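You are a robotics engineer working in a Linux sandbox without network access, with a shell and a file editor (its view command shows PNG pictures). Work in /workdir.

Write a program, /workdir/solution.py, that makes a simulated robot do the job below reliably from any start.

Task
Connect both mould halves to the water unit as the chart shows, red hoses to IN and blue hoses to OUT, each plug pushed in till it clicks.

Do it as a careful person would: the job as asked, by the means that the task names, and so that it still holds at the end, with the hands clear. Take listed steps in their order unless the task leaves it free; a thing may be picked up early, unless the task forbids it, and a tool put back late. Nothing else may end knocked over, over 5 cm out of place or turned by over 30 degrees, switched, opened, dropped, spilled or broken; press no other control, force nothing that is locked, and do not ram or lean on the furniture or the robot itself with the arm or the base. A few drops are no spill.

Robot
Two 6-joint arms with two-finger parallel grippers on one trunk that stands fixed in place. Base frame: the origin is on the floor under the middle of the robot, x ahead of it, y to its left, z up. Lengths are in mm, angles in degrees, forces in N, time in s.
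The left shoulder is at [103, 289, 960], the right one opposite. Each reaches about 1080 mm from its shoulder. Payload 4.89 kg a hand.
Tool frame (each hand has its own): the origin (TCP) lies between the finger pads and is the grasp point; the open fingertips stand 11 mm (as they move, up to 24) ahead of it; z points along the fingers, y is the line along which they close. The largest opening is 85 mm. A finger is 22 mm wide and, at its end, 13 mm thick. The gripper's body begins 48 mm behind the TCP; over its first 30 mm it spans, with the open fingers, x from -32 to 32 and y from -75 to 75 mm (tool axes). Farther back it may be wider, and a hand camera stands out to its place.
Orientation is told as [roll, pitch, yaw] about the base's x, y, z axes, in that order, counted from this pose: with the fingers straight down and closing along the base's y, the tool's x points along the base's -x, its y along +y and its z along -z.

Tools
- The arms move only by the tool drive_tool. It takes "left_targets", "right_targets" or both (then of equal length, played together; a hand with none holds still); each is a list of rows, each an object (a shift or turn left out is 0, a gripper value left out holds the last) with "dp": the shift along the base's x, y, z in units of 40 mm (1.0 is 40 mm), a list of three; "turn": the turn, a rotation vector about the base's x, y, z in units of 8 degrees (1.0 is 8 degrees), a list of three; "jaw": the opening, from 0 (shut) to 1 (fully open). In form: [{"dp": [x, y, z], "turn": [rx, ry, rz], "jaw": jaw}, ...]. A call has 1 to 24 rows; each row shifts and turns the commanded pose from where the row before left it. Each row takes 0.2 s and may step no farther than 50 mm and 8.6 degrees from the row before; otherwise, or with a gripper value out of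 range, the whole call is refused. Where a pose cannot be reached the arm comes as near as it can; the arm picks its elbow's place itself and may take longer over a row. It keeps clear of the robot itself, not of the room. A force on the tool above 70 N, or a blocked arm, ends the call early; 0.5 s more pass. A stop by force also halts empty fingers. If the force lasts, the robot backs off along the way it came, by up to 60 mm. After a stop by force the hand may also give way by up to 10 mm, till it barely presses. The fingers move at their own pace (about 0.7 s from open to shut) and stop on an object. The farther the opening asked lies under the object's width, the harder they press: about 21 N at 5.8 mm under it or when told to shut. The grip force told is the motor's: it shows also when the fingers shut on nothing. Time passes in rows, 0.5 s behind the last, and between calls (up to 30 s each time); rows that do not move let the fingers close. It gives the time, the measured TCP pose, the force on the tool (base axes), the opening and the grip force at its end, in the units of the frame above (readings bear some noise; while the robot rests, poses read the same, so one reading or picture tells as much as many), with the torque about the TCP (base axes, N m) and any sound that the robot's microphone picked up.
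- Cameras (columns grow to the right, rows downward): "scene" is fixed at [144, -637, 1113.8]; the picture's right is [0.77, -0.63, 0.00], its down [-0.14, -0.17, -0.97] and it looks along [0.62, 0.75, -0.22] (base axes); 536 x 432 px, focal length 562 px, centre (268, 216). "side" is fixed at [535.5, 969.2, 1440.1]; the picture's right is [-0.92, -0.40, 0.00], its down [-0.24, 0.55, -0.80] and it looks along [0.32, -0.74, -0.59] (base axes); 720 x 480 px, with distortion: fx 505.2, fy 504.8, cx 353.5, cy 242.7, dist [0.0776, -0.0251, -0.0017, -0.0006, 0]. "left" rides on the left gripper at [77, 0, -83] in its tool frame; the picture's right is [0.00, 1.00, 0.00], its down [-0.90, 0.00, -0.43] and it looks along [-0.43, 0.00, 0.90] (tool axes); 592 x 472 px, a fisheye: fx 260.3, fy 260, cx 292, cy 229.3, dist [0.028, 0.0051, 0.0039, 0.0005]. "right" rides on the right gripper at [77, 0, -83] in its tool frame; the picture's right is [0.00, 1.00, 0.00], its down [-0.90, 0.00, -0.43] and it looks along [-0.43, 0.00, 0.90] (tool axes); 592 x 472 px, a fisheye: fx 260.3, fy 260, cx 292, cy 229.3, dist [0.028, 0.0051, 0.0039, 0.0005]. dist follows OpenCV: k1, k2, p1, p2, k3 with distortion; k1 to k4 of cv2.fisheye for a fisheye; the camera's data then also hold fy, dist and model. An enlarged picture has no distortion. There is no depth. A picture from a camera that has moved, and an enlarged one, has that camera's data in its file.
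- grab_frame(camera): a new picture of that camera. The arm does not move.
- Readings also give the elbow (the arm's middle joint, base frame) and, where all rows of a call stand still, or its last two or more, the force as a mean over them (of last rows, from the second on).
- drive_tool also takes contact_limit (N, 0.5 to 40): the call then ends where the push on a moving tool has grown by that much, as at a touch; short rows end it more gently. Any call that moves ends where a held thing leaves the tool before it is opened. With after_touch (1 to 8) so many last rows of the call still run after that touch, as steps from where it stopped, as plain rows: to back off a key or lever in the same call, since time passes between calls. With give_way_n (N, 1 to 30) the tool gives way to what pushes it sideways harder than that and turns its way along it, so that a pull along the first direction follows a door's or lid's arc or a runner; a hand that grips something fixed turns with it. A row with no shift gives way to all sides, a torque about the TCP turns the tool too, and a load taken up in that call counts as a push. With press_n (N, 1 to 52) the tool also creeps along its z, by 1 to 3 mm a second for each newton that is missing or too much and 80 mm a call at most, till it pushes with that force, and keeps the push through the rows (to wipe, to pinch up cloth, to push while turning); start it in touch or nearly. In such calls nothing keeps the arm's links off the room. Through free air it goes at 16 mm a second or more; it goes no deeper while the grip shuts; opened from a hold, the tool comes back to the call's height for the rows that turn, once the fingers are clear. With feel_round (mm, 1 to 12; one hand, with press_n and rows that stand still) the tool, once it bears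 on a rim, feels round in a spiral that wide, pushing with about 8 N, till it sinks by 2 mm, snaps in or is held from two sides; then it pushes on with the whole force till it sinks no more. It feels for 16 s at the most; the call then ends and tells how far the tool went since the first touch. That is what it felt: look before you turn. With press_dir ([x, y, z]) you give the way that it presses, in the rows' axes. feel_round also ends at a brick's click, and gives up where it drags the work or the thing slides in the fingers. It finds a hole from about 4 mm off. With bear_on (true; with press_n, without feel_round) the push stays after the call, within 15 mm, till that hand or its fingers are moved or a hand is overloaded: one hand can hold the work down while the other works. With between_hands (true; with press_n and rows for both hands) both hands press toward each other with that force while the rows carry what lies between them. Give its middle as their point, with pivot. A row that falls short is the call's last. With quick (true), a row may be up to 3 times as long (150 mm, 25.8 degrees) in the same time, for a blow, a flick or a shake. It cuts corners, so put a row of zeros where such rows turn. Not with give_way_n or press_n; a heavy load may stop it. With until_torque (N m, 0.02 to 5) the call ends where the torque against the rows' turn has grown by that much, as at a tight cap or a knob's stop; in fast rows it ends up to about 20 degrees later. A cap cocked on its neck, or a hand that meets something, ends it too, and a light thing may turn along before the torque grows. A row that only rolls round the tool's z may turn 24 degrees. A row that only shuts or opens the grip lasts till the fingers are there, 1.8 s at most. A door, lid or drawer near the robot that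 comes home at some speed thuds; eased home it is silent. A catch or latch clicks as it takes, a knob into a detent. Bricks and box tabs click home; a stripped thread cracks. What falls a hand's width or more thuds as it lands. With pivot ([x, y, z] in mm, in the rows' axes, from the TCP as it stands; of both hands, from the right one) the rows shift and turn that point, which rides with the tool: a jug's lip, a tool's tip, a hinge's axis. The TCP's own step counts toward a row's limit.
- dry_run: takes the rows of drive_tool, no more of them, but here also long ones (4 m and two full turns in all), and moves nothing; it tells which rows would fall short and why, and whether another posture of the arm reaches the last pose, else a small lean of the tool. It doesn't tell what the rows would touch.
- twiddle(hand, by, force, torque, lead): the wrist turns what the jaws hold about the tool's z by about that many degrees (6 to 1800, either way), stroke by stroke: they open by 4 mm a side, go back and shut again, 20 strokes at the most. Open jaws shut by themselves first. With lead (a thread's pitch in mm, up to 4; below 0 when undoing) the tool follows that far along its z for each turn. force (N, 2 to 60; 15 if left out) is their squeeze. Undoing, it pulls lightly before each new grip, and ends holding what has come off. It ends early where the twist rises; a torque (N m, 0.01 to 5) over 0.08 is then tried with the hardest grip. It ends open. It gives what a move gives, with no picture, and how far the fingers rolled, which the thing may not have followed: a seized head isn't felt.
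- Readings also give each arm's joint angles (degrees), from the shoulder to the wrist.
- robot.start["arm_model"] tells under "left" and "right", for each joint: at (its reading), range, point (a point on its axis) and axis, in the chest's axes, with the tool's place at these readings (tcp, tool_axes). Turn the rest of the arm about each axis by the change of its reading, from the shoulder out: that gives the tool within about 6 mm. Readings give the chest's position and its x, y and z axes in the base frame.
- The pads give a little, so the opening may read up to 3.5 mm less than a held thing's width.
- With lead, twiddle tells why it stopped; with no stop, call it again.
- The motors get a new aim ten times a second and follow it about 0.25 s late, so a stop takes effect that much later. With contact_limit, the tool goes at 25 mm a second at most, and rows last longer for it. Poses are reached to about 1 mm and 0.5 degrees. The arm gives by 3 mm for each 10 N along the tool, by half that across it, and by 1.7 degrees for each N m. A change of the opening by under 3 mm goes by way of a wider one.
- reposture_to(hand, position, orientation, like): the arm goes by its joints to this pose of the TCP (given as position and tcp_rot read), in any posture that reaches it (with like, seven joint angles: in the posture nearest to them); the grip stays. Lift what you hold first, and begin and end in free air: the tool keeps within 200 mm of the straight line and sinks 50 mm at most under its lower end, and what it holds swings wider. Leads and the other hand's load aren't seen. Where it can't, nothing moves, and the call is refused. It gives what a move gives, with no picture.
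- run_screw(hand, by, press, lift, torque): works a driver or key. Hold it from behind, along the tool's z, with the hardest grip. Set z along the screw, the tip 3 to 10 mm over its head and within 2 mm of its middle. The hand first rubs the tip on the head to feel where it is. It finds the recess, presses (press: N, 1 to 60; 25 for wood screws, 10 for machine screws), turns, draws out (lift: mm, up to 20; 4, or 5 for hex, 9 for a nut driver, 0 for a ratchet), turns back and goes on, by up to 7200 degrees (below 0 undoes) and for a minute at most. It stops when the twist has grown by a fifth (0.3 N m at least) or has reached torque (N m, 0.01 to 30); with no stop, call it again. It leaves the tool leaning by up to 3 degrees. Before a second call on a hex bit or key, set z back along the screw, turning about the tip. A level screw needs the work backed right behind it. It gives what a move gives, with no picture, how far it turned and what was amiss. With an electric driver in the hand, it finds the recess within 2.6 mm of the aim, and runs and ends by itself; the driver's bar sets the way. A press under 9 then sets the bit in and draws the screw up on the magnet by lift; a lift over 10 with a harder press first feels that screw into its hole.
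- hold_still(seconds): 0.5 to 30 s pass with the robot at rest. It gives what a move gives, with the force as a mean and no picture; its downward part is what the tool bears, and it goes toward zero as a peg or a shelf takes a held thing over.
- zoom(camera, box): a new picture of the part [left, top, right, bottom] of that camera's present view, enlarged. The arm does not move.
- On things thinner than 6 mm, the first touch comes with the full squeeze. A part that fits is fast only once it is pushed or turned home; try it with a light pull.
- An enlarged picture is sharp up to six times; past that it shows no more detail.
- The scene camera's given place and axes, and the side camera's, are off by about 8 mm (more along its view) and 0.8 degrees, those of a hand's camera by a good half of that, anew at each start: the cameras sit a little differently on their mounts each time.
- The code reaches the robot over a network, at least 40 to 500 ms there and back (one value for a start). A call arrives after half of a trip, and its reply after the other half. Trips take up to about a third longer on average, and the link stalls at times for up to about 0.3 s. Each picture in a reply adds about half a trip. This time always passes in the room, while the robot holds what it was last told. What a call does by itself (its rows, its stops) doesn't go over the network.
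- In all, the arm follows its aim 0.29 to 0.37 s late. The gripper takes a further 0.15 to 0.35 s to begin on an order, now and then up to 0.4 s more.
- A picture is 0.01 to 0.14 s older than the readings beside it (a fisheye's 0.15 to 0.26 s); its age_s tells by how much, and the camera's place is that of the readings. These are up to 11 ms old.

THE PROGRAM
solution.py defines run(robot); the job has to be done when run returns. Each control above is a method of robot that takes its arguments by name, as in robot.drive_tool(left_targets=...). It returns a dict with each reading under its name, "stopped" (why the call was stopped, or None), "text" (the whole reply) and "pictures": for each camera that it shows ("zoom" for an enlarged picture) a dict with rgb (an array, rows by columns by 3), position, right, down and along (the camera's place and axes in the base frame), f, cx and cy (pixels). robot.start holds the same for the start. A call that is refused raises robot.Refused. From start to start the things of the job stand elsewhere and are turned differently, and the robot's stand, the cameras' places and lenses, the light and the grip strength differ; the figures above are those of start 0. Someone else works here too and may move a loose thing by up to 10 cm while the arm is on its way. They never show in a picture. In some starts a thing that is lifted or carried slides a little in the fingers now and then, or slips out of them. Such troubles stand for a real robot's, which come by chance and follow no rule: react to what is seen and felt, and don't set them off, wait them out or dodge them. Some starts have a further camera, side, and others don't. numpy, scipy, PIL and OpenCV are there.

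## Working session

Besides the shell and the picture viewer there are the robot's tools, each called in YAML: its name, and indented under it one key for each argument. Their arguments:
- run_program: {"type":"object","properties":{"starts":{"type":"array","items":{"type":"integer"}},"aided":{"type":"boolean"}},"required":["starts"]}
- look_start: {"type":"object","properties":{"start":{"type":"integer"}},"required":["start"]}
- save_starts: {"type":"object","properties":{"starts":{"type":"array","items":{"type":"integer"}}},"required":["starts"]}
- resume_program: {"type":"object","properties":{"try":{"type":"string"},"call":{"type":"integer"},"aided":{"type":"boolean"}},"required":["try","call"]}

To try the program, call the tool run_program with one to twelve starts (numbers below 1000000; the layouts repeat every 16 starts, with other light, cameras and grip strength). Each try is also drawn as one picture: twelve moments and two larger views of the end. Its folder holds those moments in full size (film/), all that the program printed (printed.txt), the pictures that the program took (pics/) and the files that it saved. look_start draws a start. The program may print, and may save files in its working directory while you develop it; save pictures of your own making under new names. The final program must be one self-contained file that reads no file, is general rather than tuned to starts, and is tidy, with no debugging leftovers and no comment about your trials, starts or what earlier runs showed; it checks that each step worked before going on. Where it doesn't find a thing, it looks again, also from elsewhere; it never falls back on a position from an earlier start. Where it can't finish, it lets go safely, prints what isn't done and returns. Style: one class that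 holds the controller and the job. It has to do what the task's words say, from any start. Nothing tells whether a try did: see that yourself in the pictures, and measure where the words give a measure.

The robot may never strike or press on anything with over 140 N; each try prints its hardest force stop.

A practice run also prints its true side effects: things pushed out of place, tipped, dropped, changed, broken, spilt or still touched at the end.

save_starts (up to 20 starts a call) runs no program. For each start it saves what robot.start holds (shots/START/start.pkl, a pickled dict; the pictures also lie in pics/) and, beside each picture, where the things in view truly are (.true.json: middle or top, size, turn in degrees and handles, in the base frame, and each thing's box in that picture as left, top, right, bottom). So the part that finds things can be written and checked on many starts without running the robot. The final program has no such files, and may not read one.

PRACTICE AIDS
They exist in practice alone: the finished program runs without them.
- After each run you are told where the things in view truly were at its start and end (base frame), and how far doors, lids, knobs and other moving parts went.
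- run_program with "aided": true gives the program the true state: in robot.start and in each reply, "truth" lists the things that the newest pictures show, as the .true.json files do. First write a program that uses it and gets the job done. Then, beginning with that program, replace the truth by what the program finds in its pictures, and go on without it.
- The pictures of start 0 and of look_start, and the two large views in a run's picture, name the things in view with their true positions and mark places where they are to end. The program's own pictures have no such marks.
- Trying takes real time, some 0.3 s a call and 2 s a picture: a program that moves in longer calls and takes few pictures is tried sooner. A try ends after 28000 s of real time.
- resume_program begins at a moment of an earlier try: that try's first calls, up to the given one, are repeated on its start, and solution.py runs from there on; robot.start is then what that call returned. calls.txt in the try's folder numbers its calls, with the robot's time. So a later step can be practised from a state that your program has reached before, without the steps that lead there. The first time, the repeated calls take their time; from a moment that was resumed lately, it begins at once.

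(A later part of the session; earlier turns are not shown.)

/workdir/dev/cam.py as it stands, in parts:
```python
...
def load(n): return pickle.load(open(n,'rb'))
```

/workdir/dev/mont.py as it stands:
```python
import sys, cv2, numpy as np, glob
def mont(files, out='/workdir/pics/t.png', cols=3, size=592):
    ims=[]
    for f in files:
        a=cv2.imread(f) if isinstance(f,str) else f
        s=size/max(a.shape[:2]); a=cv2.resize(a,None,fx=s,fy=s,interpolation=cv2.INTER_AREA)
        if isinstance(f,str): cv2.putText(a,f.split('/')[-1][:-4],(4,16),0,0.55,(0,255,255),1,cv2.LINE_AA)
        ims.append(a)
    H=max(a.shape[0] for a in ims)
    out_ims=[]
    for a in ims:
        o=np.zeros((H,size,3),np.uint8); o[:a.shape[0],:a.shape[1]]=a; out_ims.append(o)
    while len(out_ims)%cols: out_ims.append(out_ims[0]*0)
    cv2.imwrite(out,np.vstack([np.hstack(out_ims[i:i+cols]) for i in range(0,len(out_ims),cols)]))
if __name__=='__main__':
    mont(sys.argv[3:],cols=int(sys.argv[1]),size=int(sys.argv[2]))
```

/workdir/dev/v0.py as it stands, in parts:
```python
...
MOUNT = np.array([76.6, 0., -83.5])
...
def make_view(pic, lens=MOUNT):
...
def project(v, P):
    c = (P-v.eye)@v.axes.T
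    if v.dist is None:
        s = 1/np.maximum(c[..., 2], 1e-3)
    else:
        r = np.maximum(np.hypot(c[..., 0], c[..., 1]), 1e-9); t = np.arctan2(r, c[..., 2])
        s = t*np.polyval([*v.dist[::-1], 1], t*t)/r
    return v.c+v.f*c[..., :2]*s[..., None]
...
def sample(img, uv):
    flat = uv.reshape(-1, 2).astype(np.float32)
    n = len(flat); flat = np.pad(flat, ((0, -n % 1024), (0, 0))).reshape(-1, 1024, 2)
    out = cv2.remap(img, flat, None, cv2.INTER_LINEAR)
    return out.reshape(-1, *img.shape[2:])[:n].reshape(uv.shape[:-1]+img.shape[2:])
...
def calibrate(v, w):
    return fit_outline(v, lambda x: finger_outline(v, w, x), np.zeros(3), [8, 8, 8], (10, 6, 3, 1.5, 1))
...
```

View /workdir/pics/t.png

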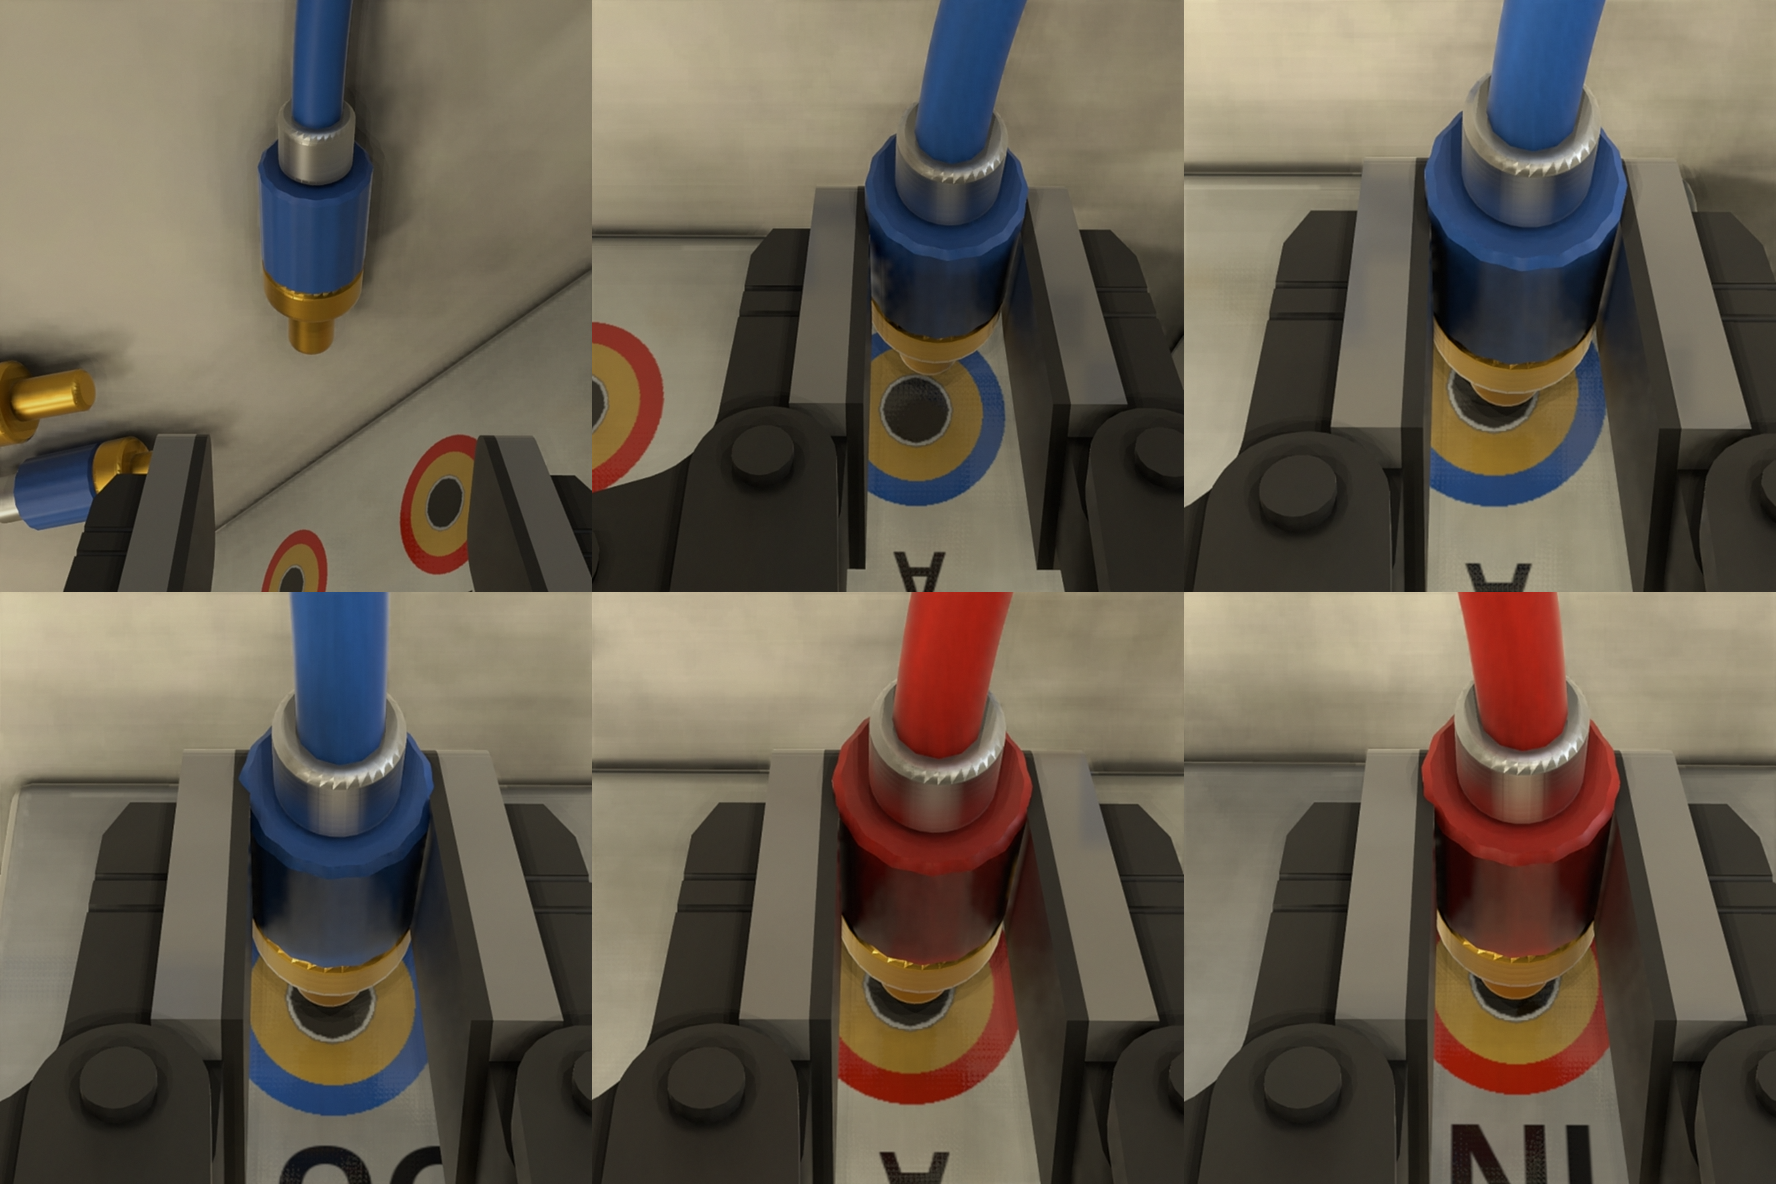

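```bash
cd /workdir/dev; cat > t2.py <<'E'
from v0 import *
from cam import load
from mont import mont
ims=[]
for d,h in [('007_start19','left'),('008_start24','left'),('008_start25','right')]:
  for n in ('fing','near'):
    x=load(f'../runs/{d}/{n}_{h}.pkl'); v=make_view(x['pic'])
    s,q=calibrate(v,x['read'][h+'_grip_width']); print(d,n,s.round(1),q)
    im=cv2.resize(x['pic']['rgb'][...,::-1],None,fx=1.6,fy=1.6,interpolation=cv2.INTER_CUBIC)
    for p in v.debug[2]: cv2.circle(im,tuple(((p+.5)*1.6).astype(int)),1,(0,255,0),-1)
    ims.append(im)
mont(ims[::2]+ims[1::2],cols=3,size=640)
import pickle
r=pickle.load(open('t1.pkl','rb'))
for k,(o,_) in r.items(): print(k[0][-2:],k[1][0],*[s.round(1) for s,q in o])
E
python3 t2.py
```

```text
007_start19 fing [7.4 0.1 3.6] 0.6458333333333334
007_start19 near [ 7.2  0.1 -3.1] 0.8958333333333334
008_start24 fing [-3.4 -2.1  5.3] 0.75
008_start24 near [-3.5 -2.   4.6] 0.7916666666666666
008_start25 fing [-2.5 -2.3 11.5] 1.0
008_start25 near [-2.6 -2.2 11.8] 0.9375
16 l [-1.1  0.4  0.4] [-1.2  0.4  0.2] [-1.2  0.4  0.8]
16 r [-0.4  6.4  3.4] [-0.4  6.5  3.5] [-0.4  6.5  3.6]
17 l [ 1.1 -4.  -0.8] [ 1.1 -4.  -0.9] [ 1.1 -4.  -2.3]
17 r [-1.4 -4.8  6.4] [-1.5 -4.8  6.6] [-1.5 -4.8  6.6]
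18 l [-0.1  0.4  3.5] [-0.1  0.4  3.3] [-0.1  0.5  3.3]
18 r [ 4.5 -1.1 -5.2] [ 4.3 -1.1 -5.1] [ 4.3 -1.  -5.4]
19 l [7.4 0.1 3.6] [ 7.3  0.1 -3.3] [ 7.2  0.1 -3.1]
19 r [-0.3 -0.9  9.4] [-0.4 -0.9  9.2] [-0.4 -0.9  9.6]
20 l [ 2.1 -0.9 -3.3] [ 2.1 -0.9 -3.1] [ 2.1 -0.9 -3.7]
20 r [ 0.9 -2.3 -3.1] [ 0.8 -2.3 -2.9] [ 0.8 -2.3 -2.9]
21 l [-4.8  2.2  8.5] [-4.8  2.3  8.6] [-4.9  2.3  8.6]
21 r [ 1.9  0.6 -4.9] [ 1.9  0.6 -4.8] [ 1.9  0.7 -4.7]
22 l [-1.2  3.9  5.4] [-1.3  3.9  5.5] [-1.3  3.9  5.6]
22 r [ 0.8 -2.2 -2.3] [ 0.8 -2.1 -2.7] [ 0.8 -2.2 -2. ]
23 l [-8.1 -0.9  3.6] [-8.2 -0.8  3.8] [-8.2 -0.8  3.8]
23 r [ 3.6  3.2 -5.6] [ 3.5  3.2 -5.5] [ 3.5  3.2 -5.4]
24 l [-3.4 -2.1  5.3] [-3.5 -2.  -7.2] [-3.5 -2.   4.6]
24 r [ 0.4 -4.   0.5] [ 0.3 -4.   0.8] [ 0.3 -3.9  0.9]
25 l [-3.4  3.3  1.2] [-3.6  3.3 -5.3] [-3.5  3.3  0.4]
25 r [-2.5 -2.3 11.5] [ -2.7  -2.2 -11.8] [-2.6 -2.2 11.8]
26 l [ 3.2  3.9 -1.2] [ 3.1  3.9 -0.9] [ 3.1  3.9 -1. ]
26 r [-0.6 -1.9 -1.7] [-0.6 -1.9 -1.4] [-0.6 -1.9 -1.4]
27 l [ 4.  -4.4 -5. ] [ 4.  -4.4 -3.9] [ 4.  -4.4 -4.8]
27 r [0.7 1.3 2.1] [0.6 1.4 2.5] [0.6 1.4 2.6]
28 l [ 1.8  0.7 -1.7] [ 1.7  0.8 -1.4] [ 1.7  0.7 -1.3]
28 r [-4.6 -2.   1.9] [-4.6 -2.   2. ] [-4.6 -1.9  2. ]
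29 l [3.6 3.  2.4] [3.5 3.1 2.4] [3.5 3.1 2.1]
29 r [-1.8 -0.8  6.2] [-1.9 -0.8  6.3] [-1.9 -0.8  6.4]
30 l [-2.7 -1.7 -1. ] [-2.9 -1.7 -1. ] [-2.9 -1.7 -0.7]
30 r [-0.5  0.7 -2.8] [-0.6  0.8 -2.6] [-0.6  0.8 -2.6]
31 l [-2.  -3.2  0.4] [-2.1 -3.2  0.7] [-2.1 -3.2  0.1]
31 r [ 3.2 -3.6 -6.1] [ 3.1 -3.6 -5.8] [ 3.1 -3.6 -5.7]
```

View /workdir/pics/t.png

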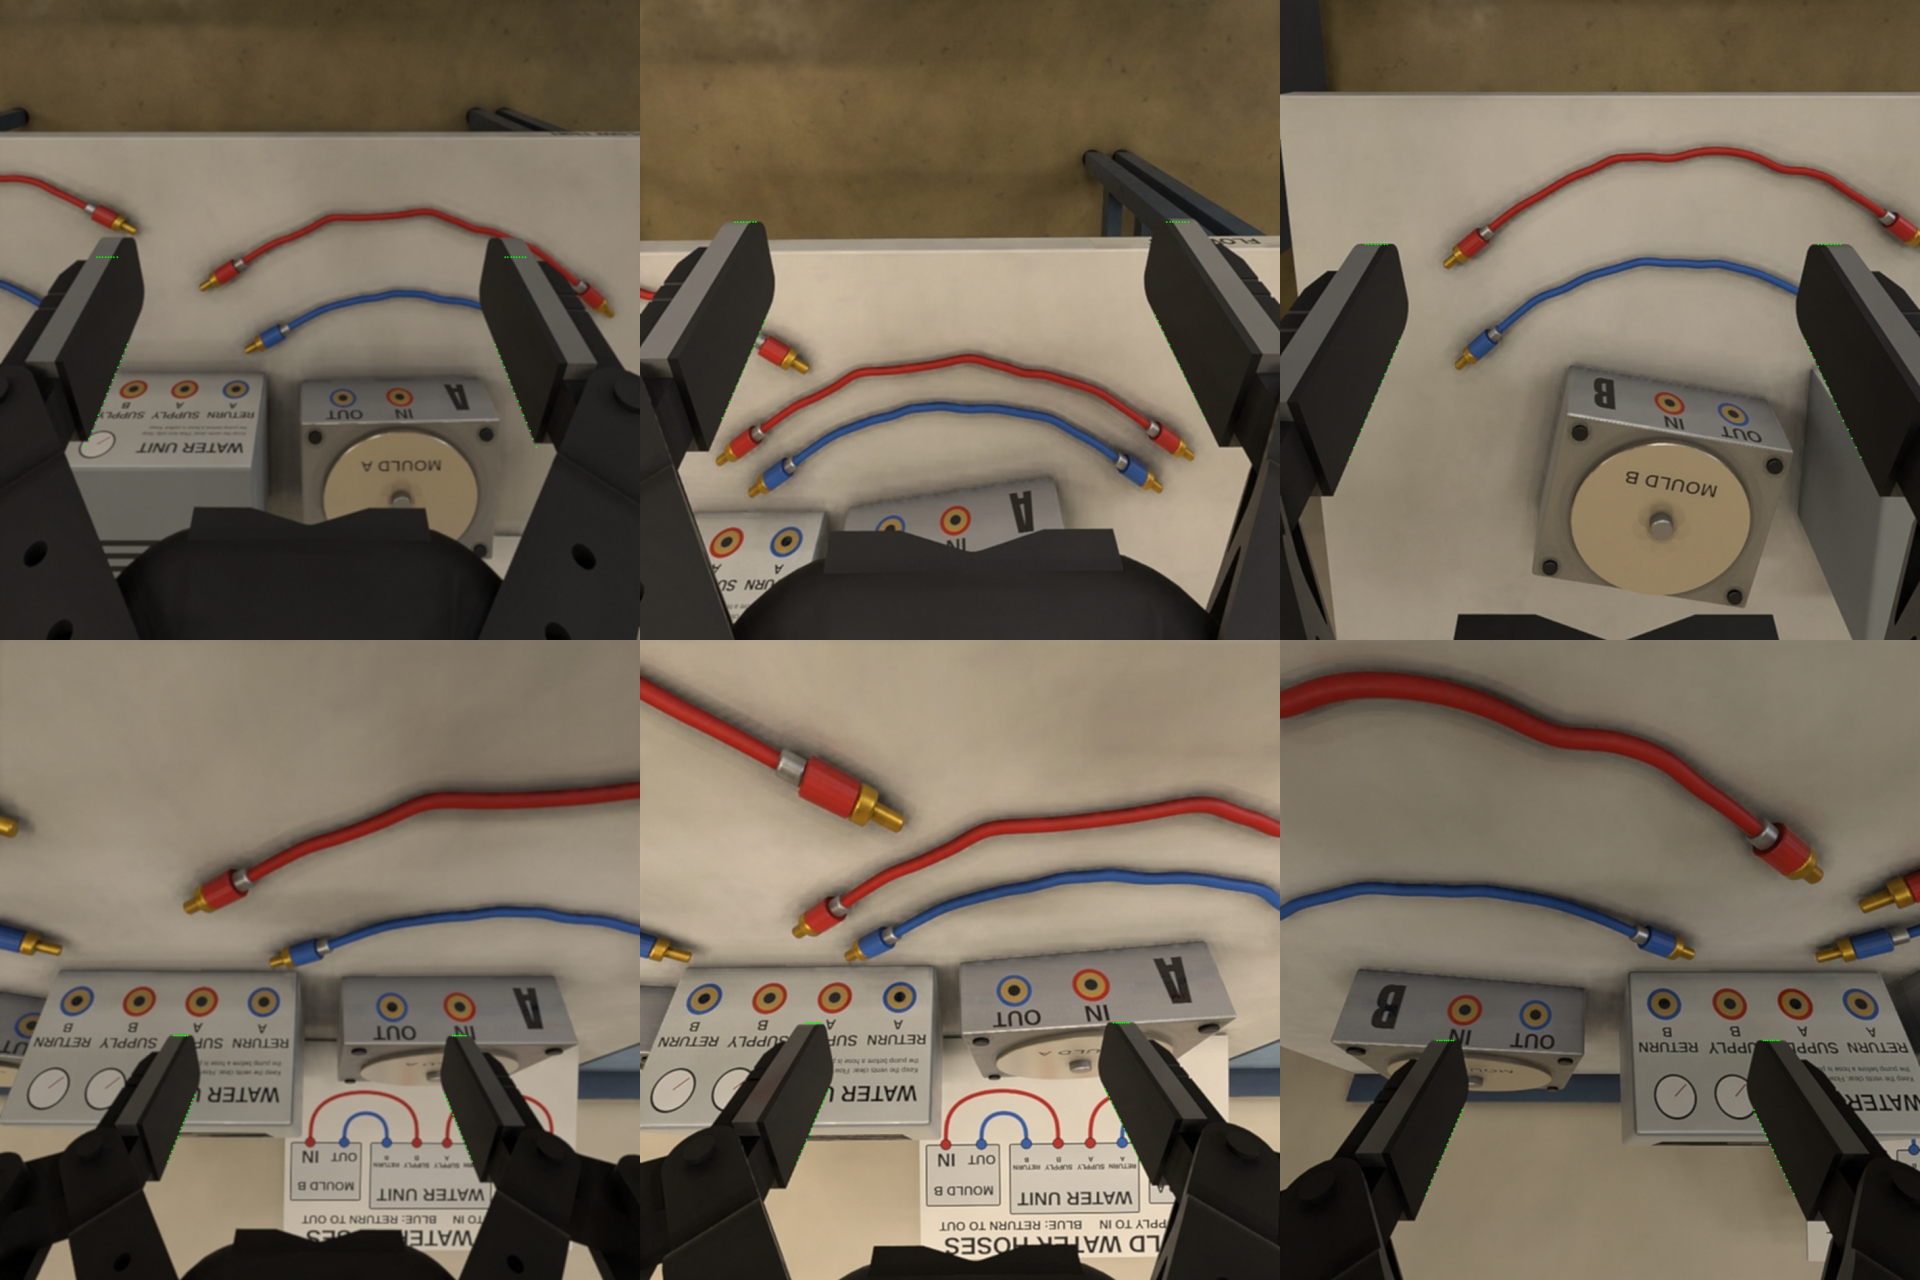

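```bash
cd /workdir/dev; cat > t2.py <<'E'
from v0 import *
from cam import load
from mont import mont
ims=[]
for d,h in [('008_start25','right'),('007_start16','right'),('007_start21','left')]:
    x=load(f'../runs/{d}/fing_{h}.pkl'); v=make_view(x['pic'])
    w=x['read'][h+'_grip_width']
    s,q=calibrate(v,w); v=make_view(x['pic'],MOUNT+s)
    for sg in (-1,1):
        X,Z=np.meshgrid(np.arange(-20,20,.1),np.arange(-32,20,.1))
        P=v.tcp+np.stack([X,np.full_like(X,sg*w/2),Z],-1)@v.tool.T
        im=np.clip(sample(v.rgb,project(v,P))**.6*220,0,255).astype(np.uint8)[...,::-1].copy()
        for a in range(-20,20,5): im[::4,(a+20)*10]=(0,255,0) if a else (0,0,255)
        for a in range(-30,20,5): im[(a+32)*10,::4]=(0,255,0) if a else (0,0,255)
        ims.append(im)
mont(ims,cols=3,size=520)
E
python3 t2.py
```

```text
(no output)
```

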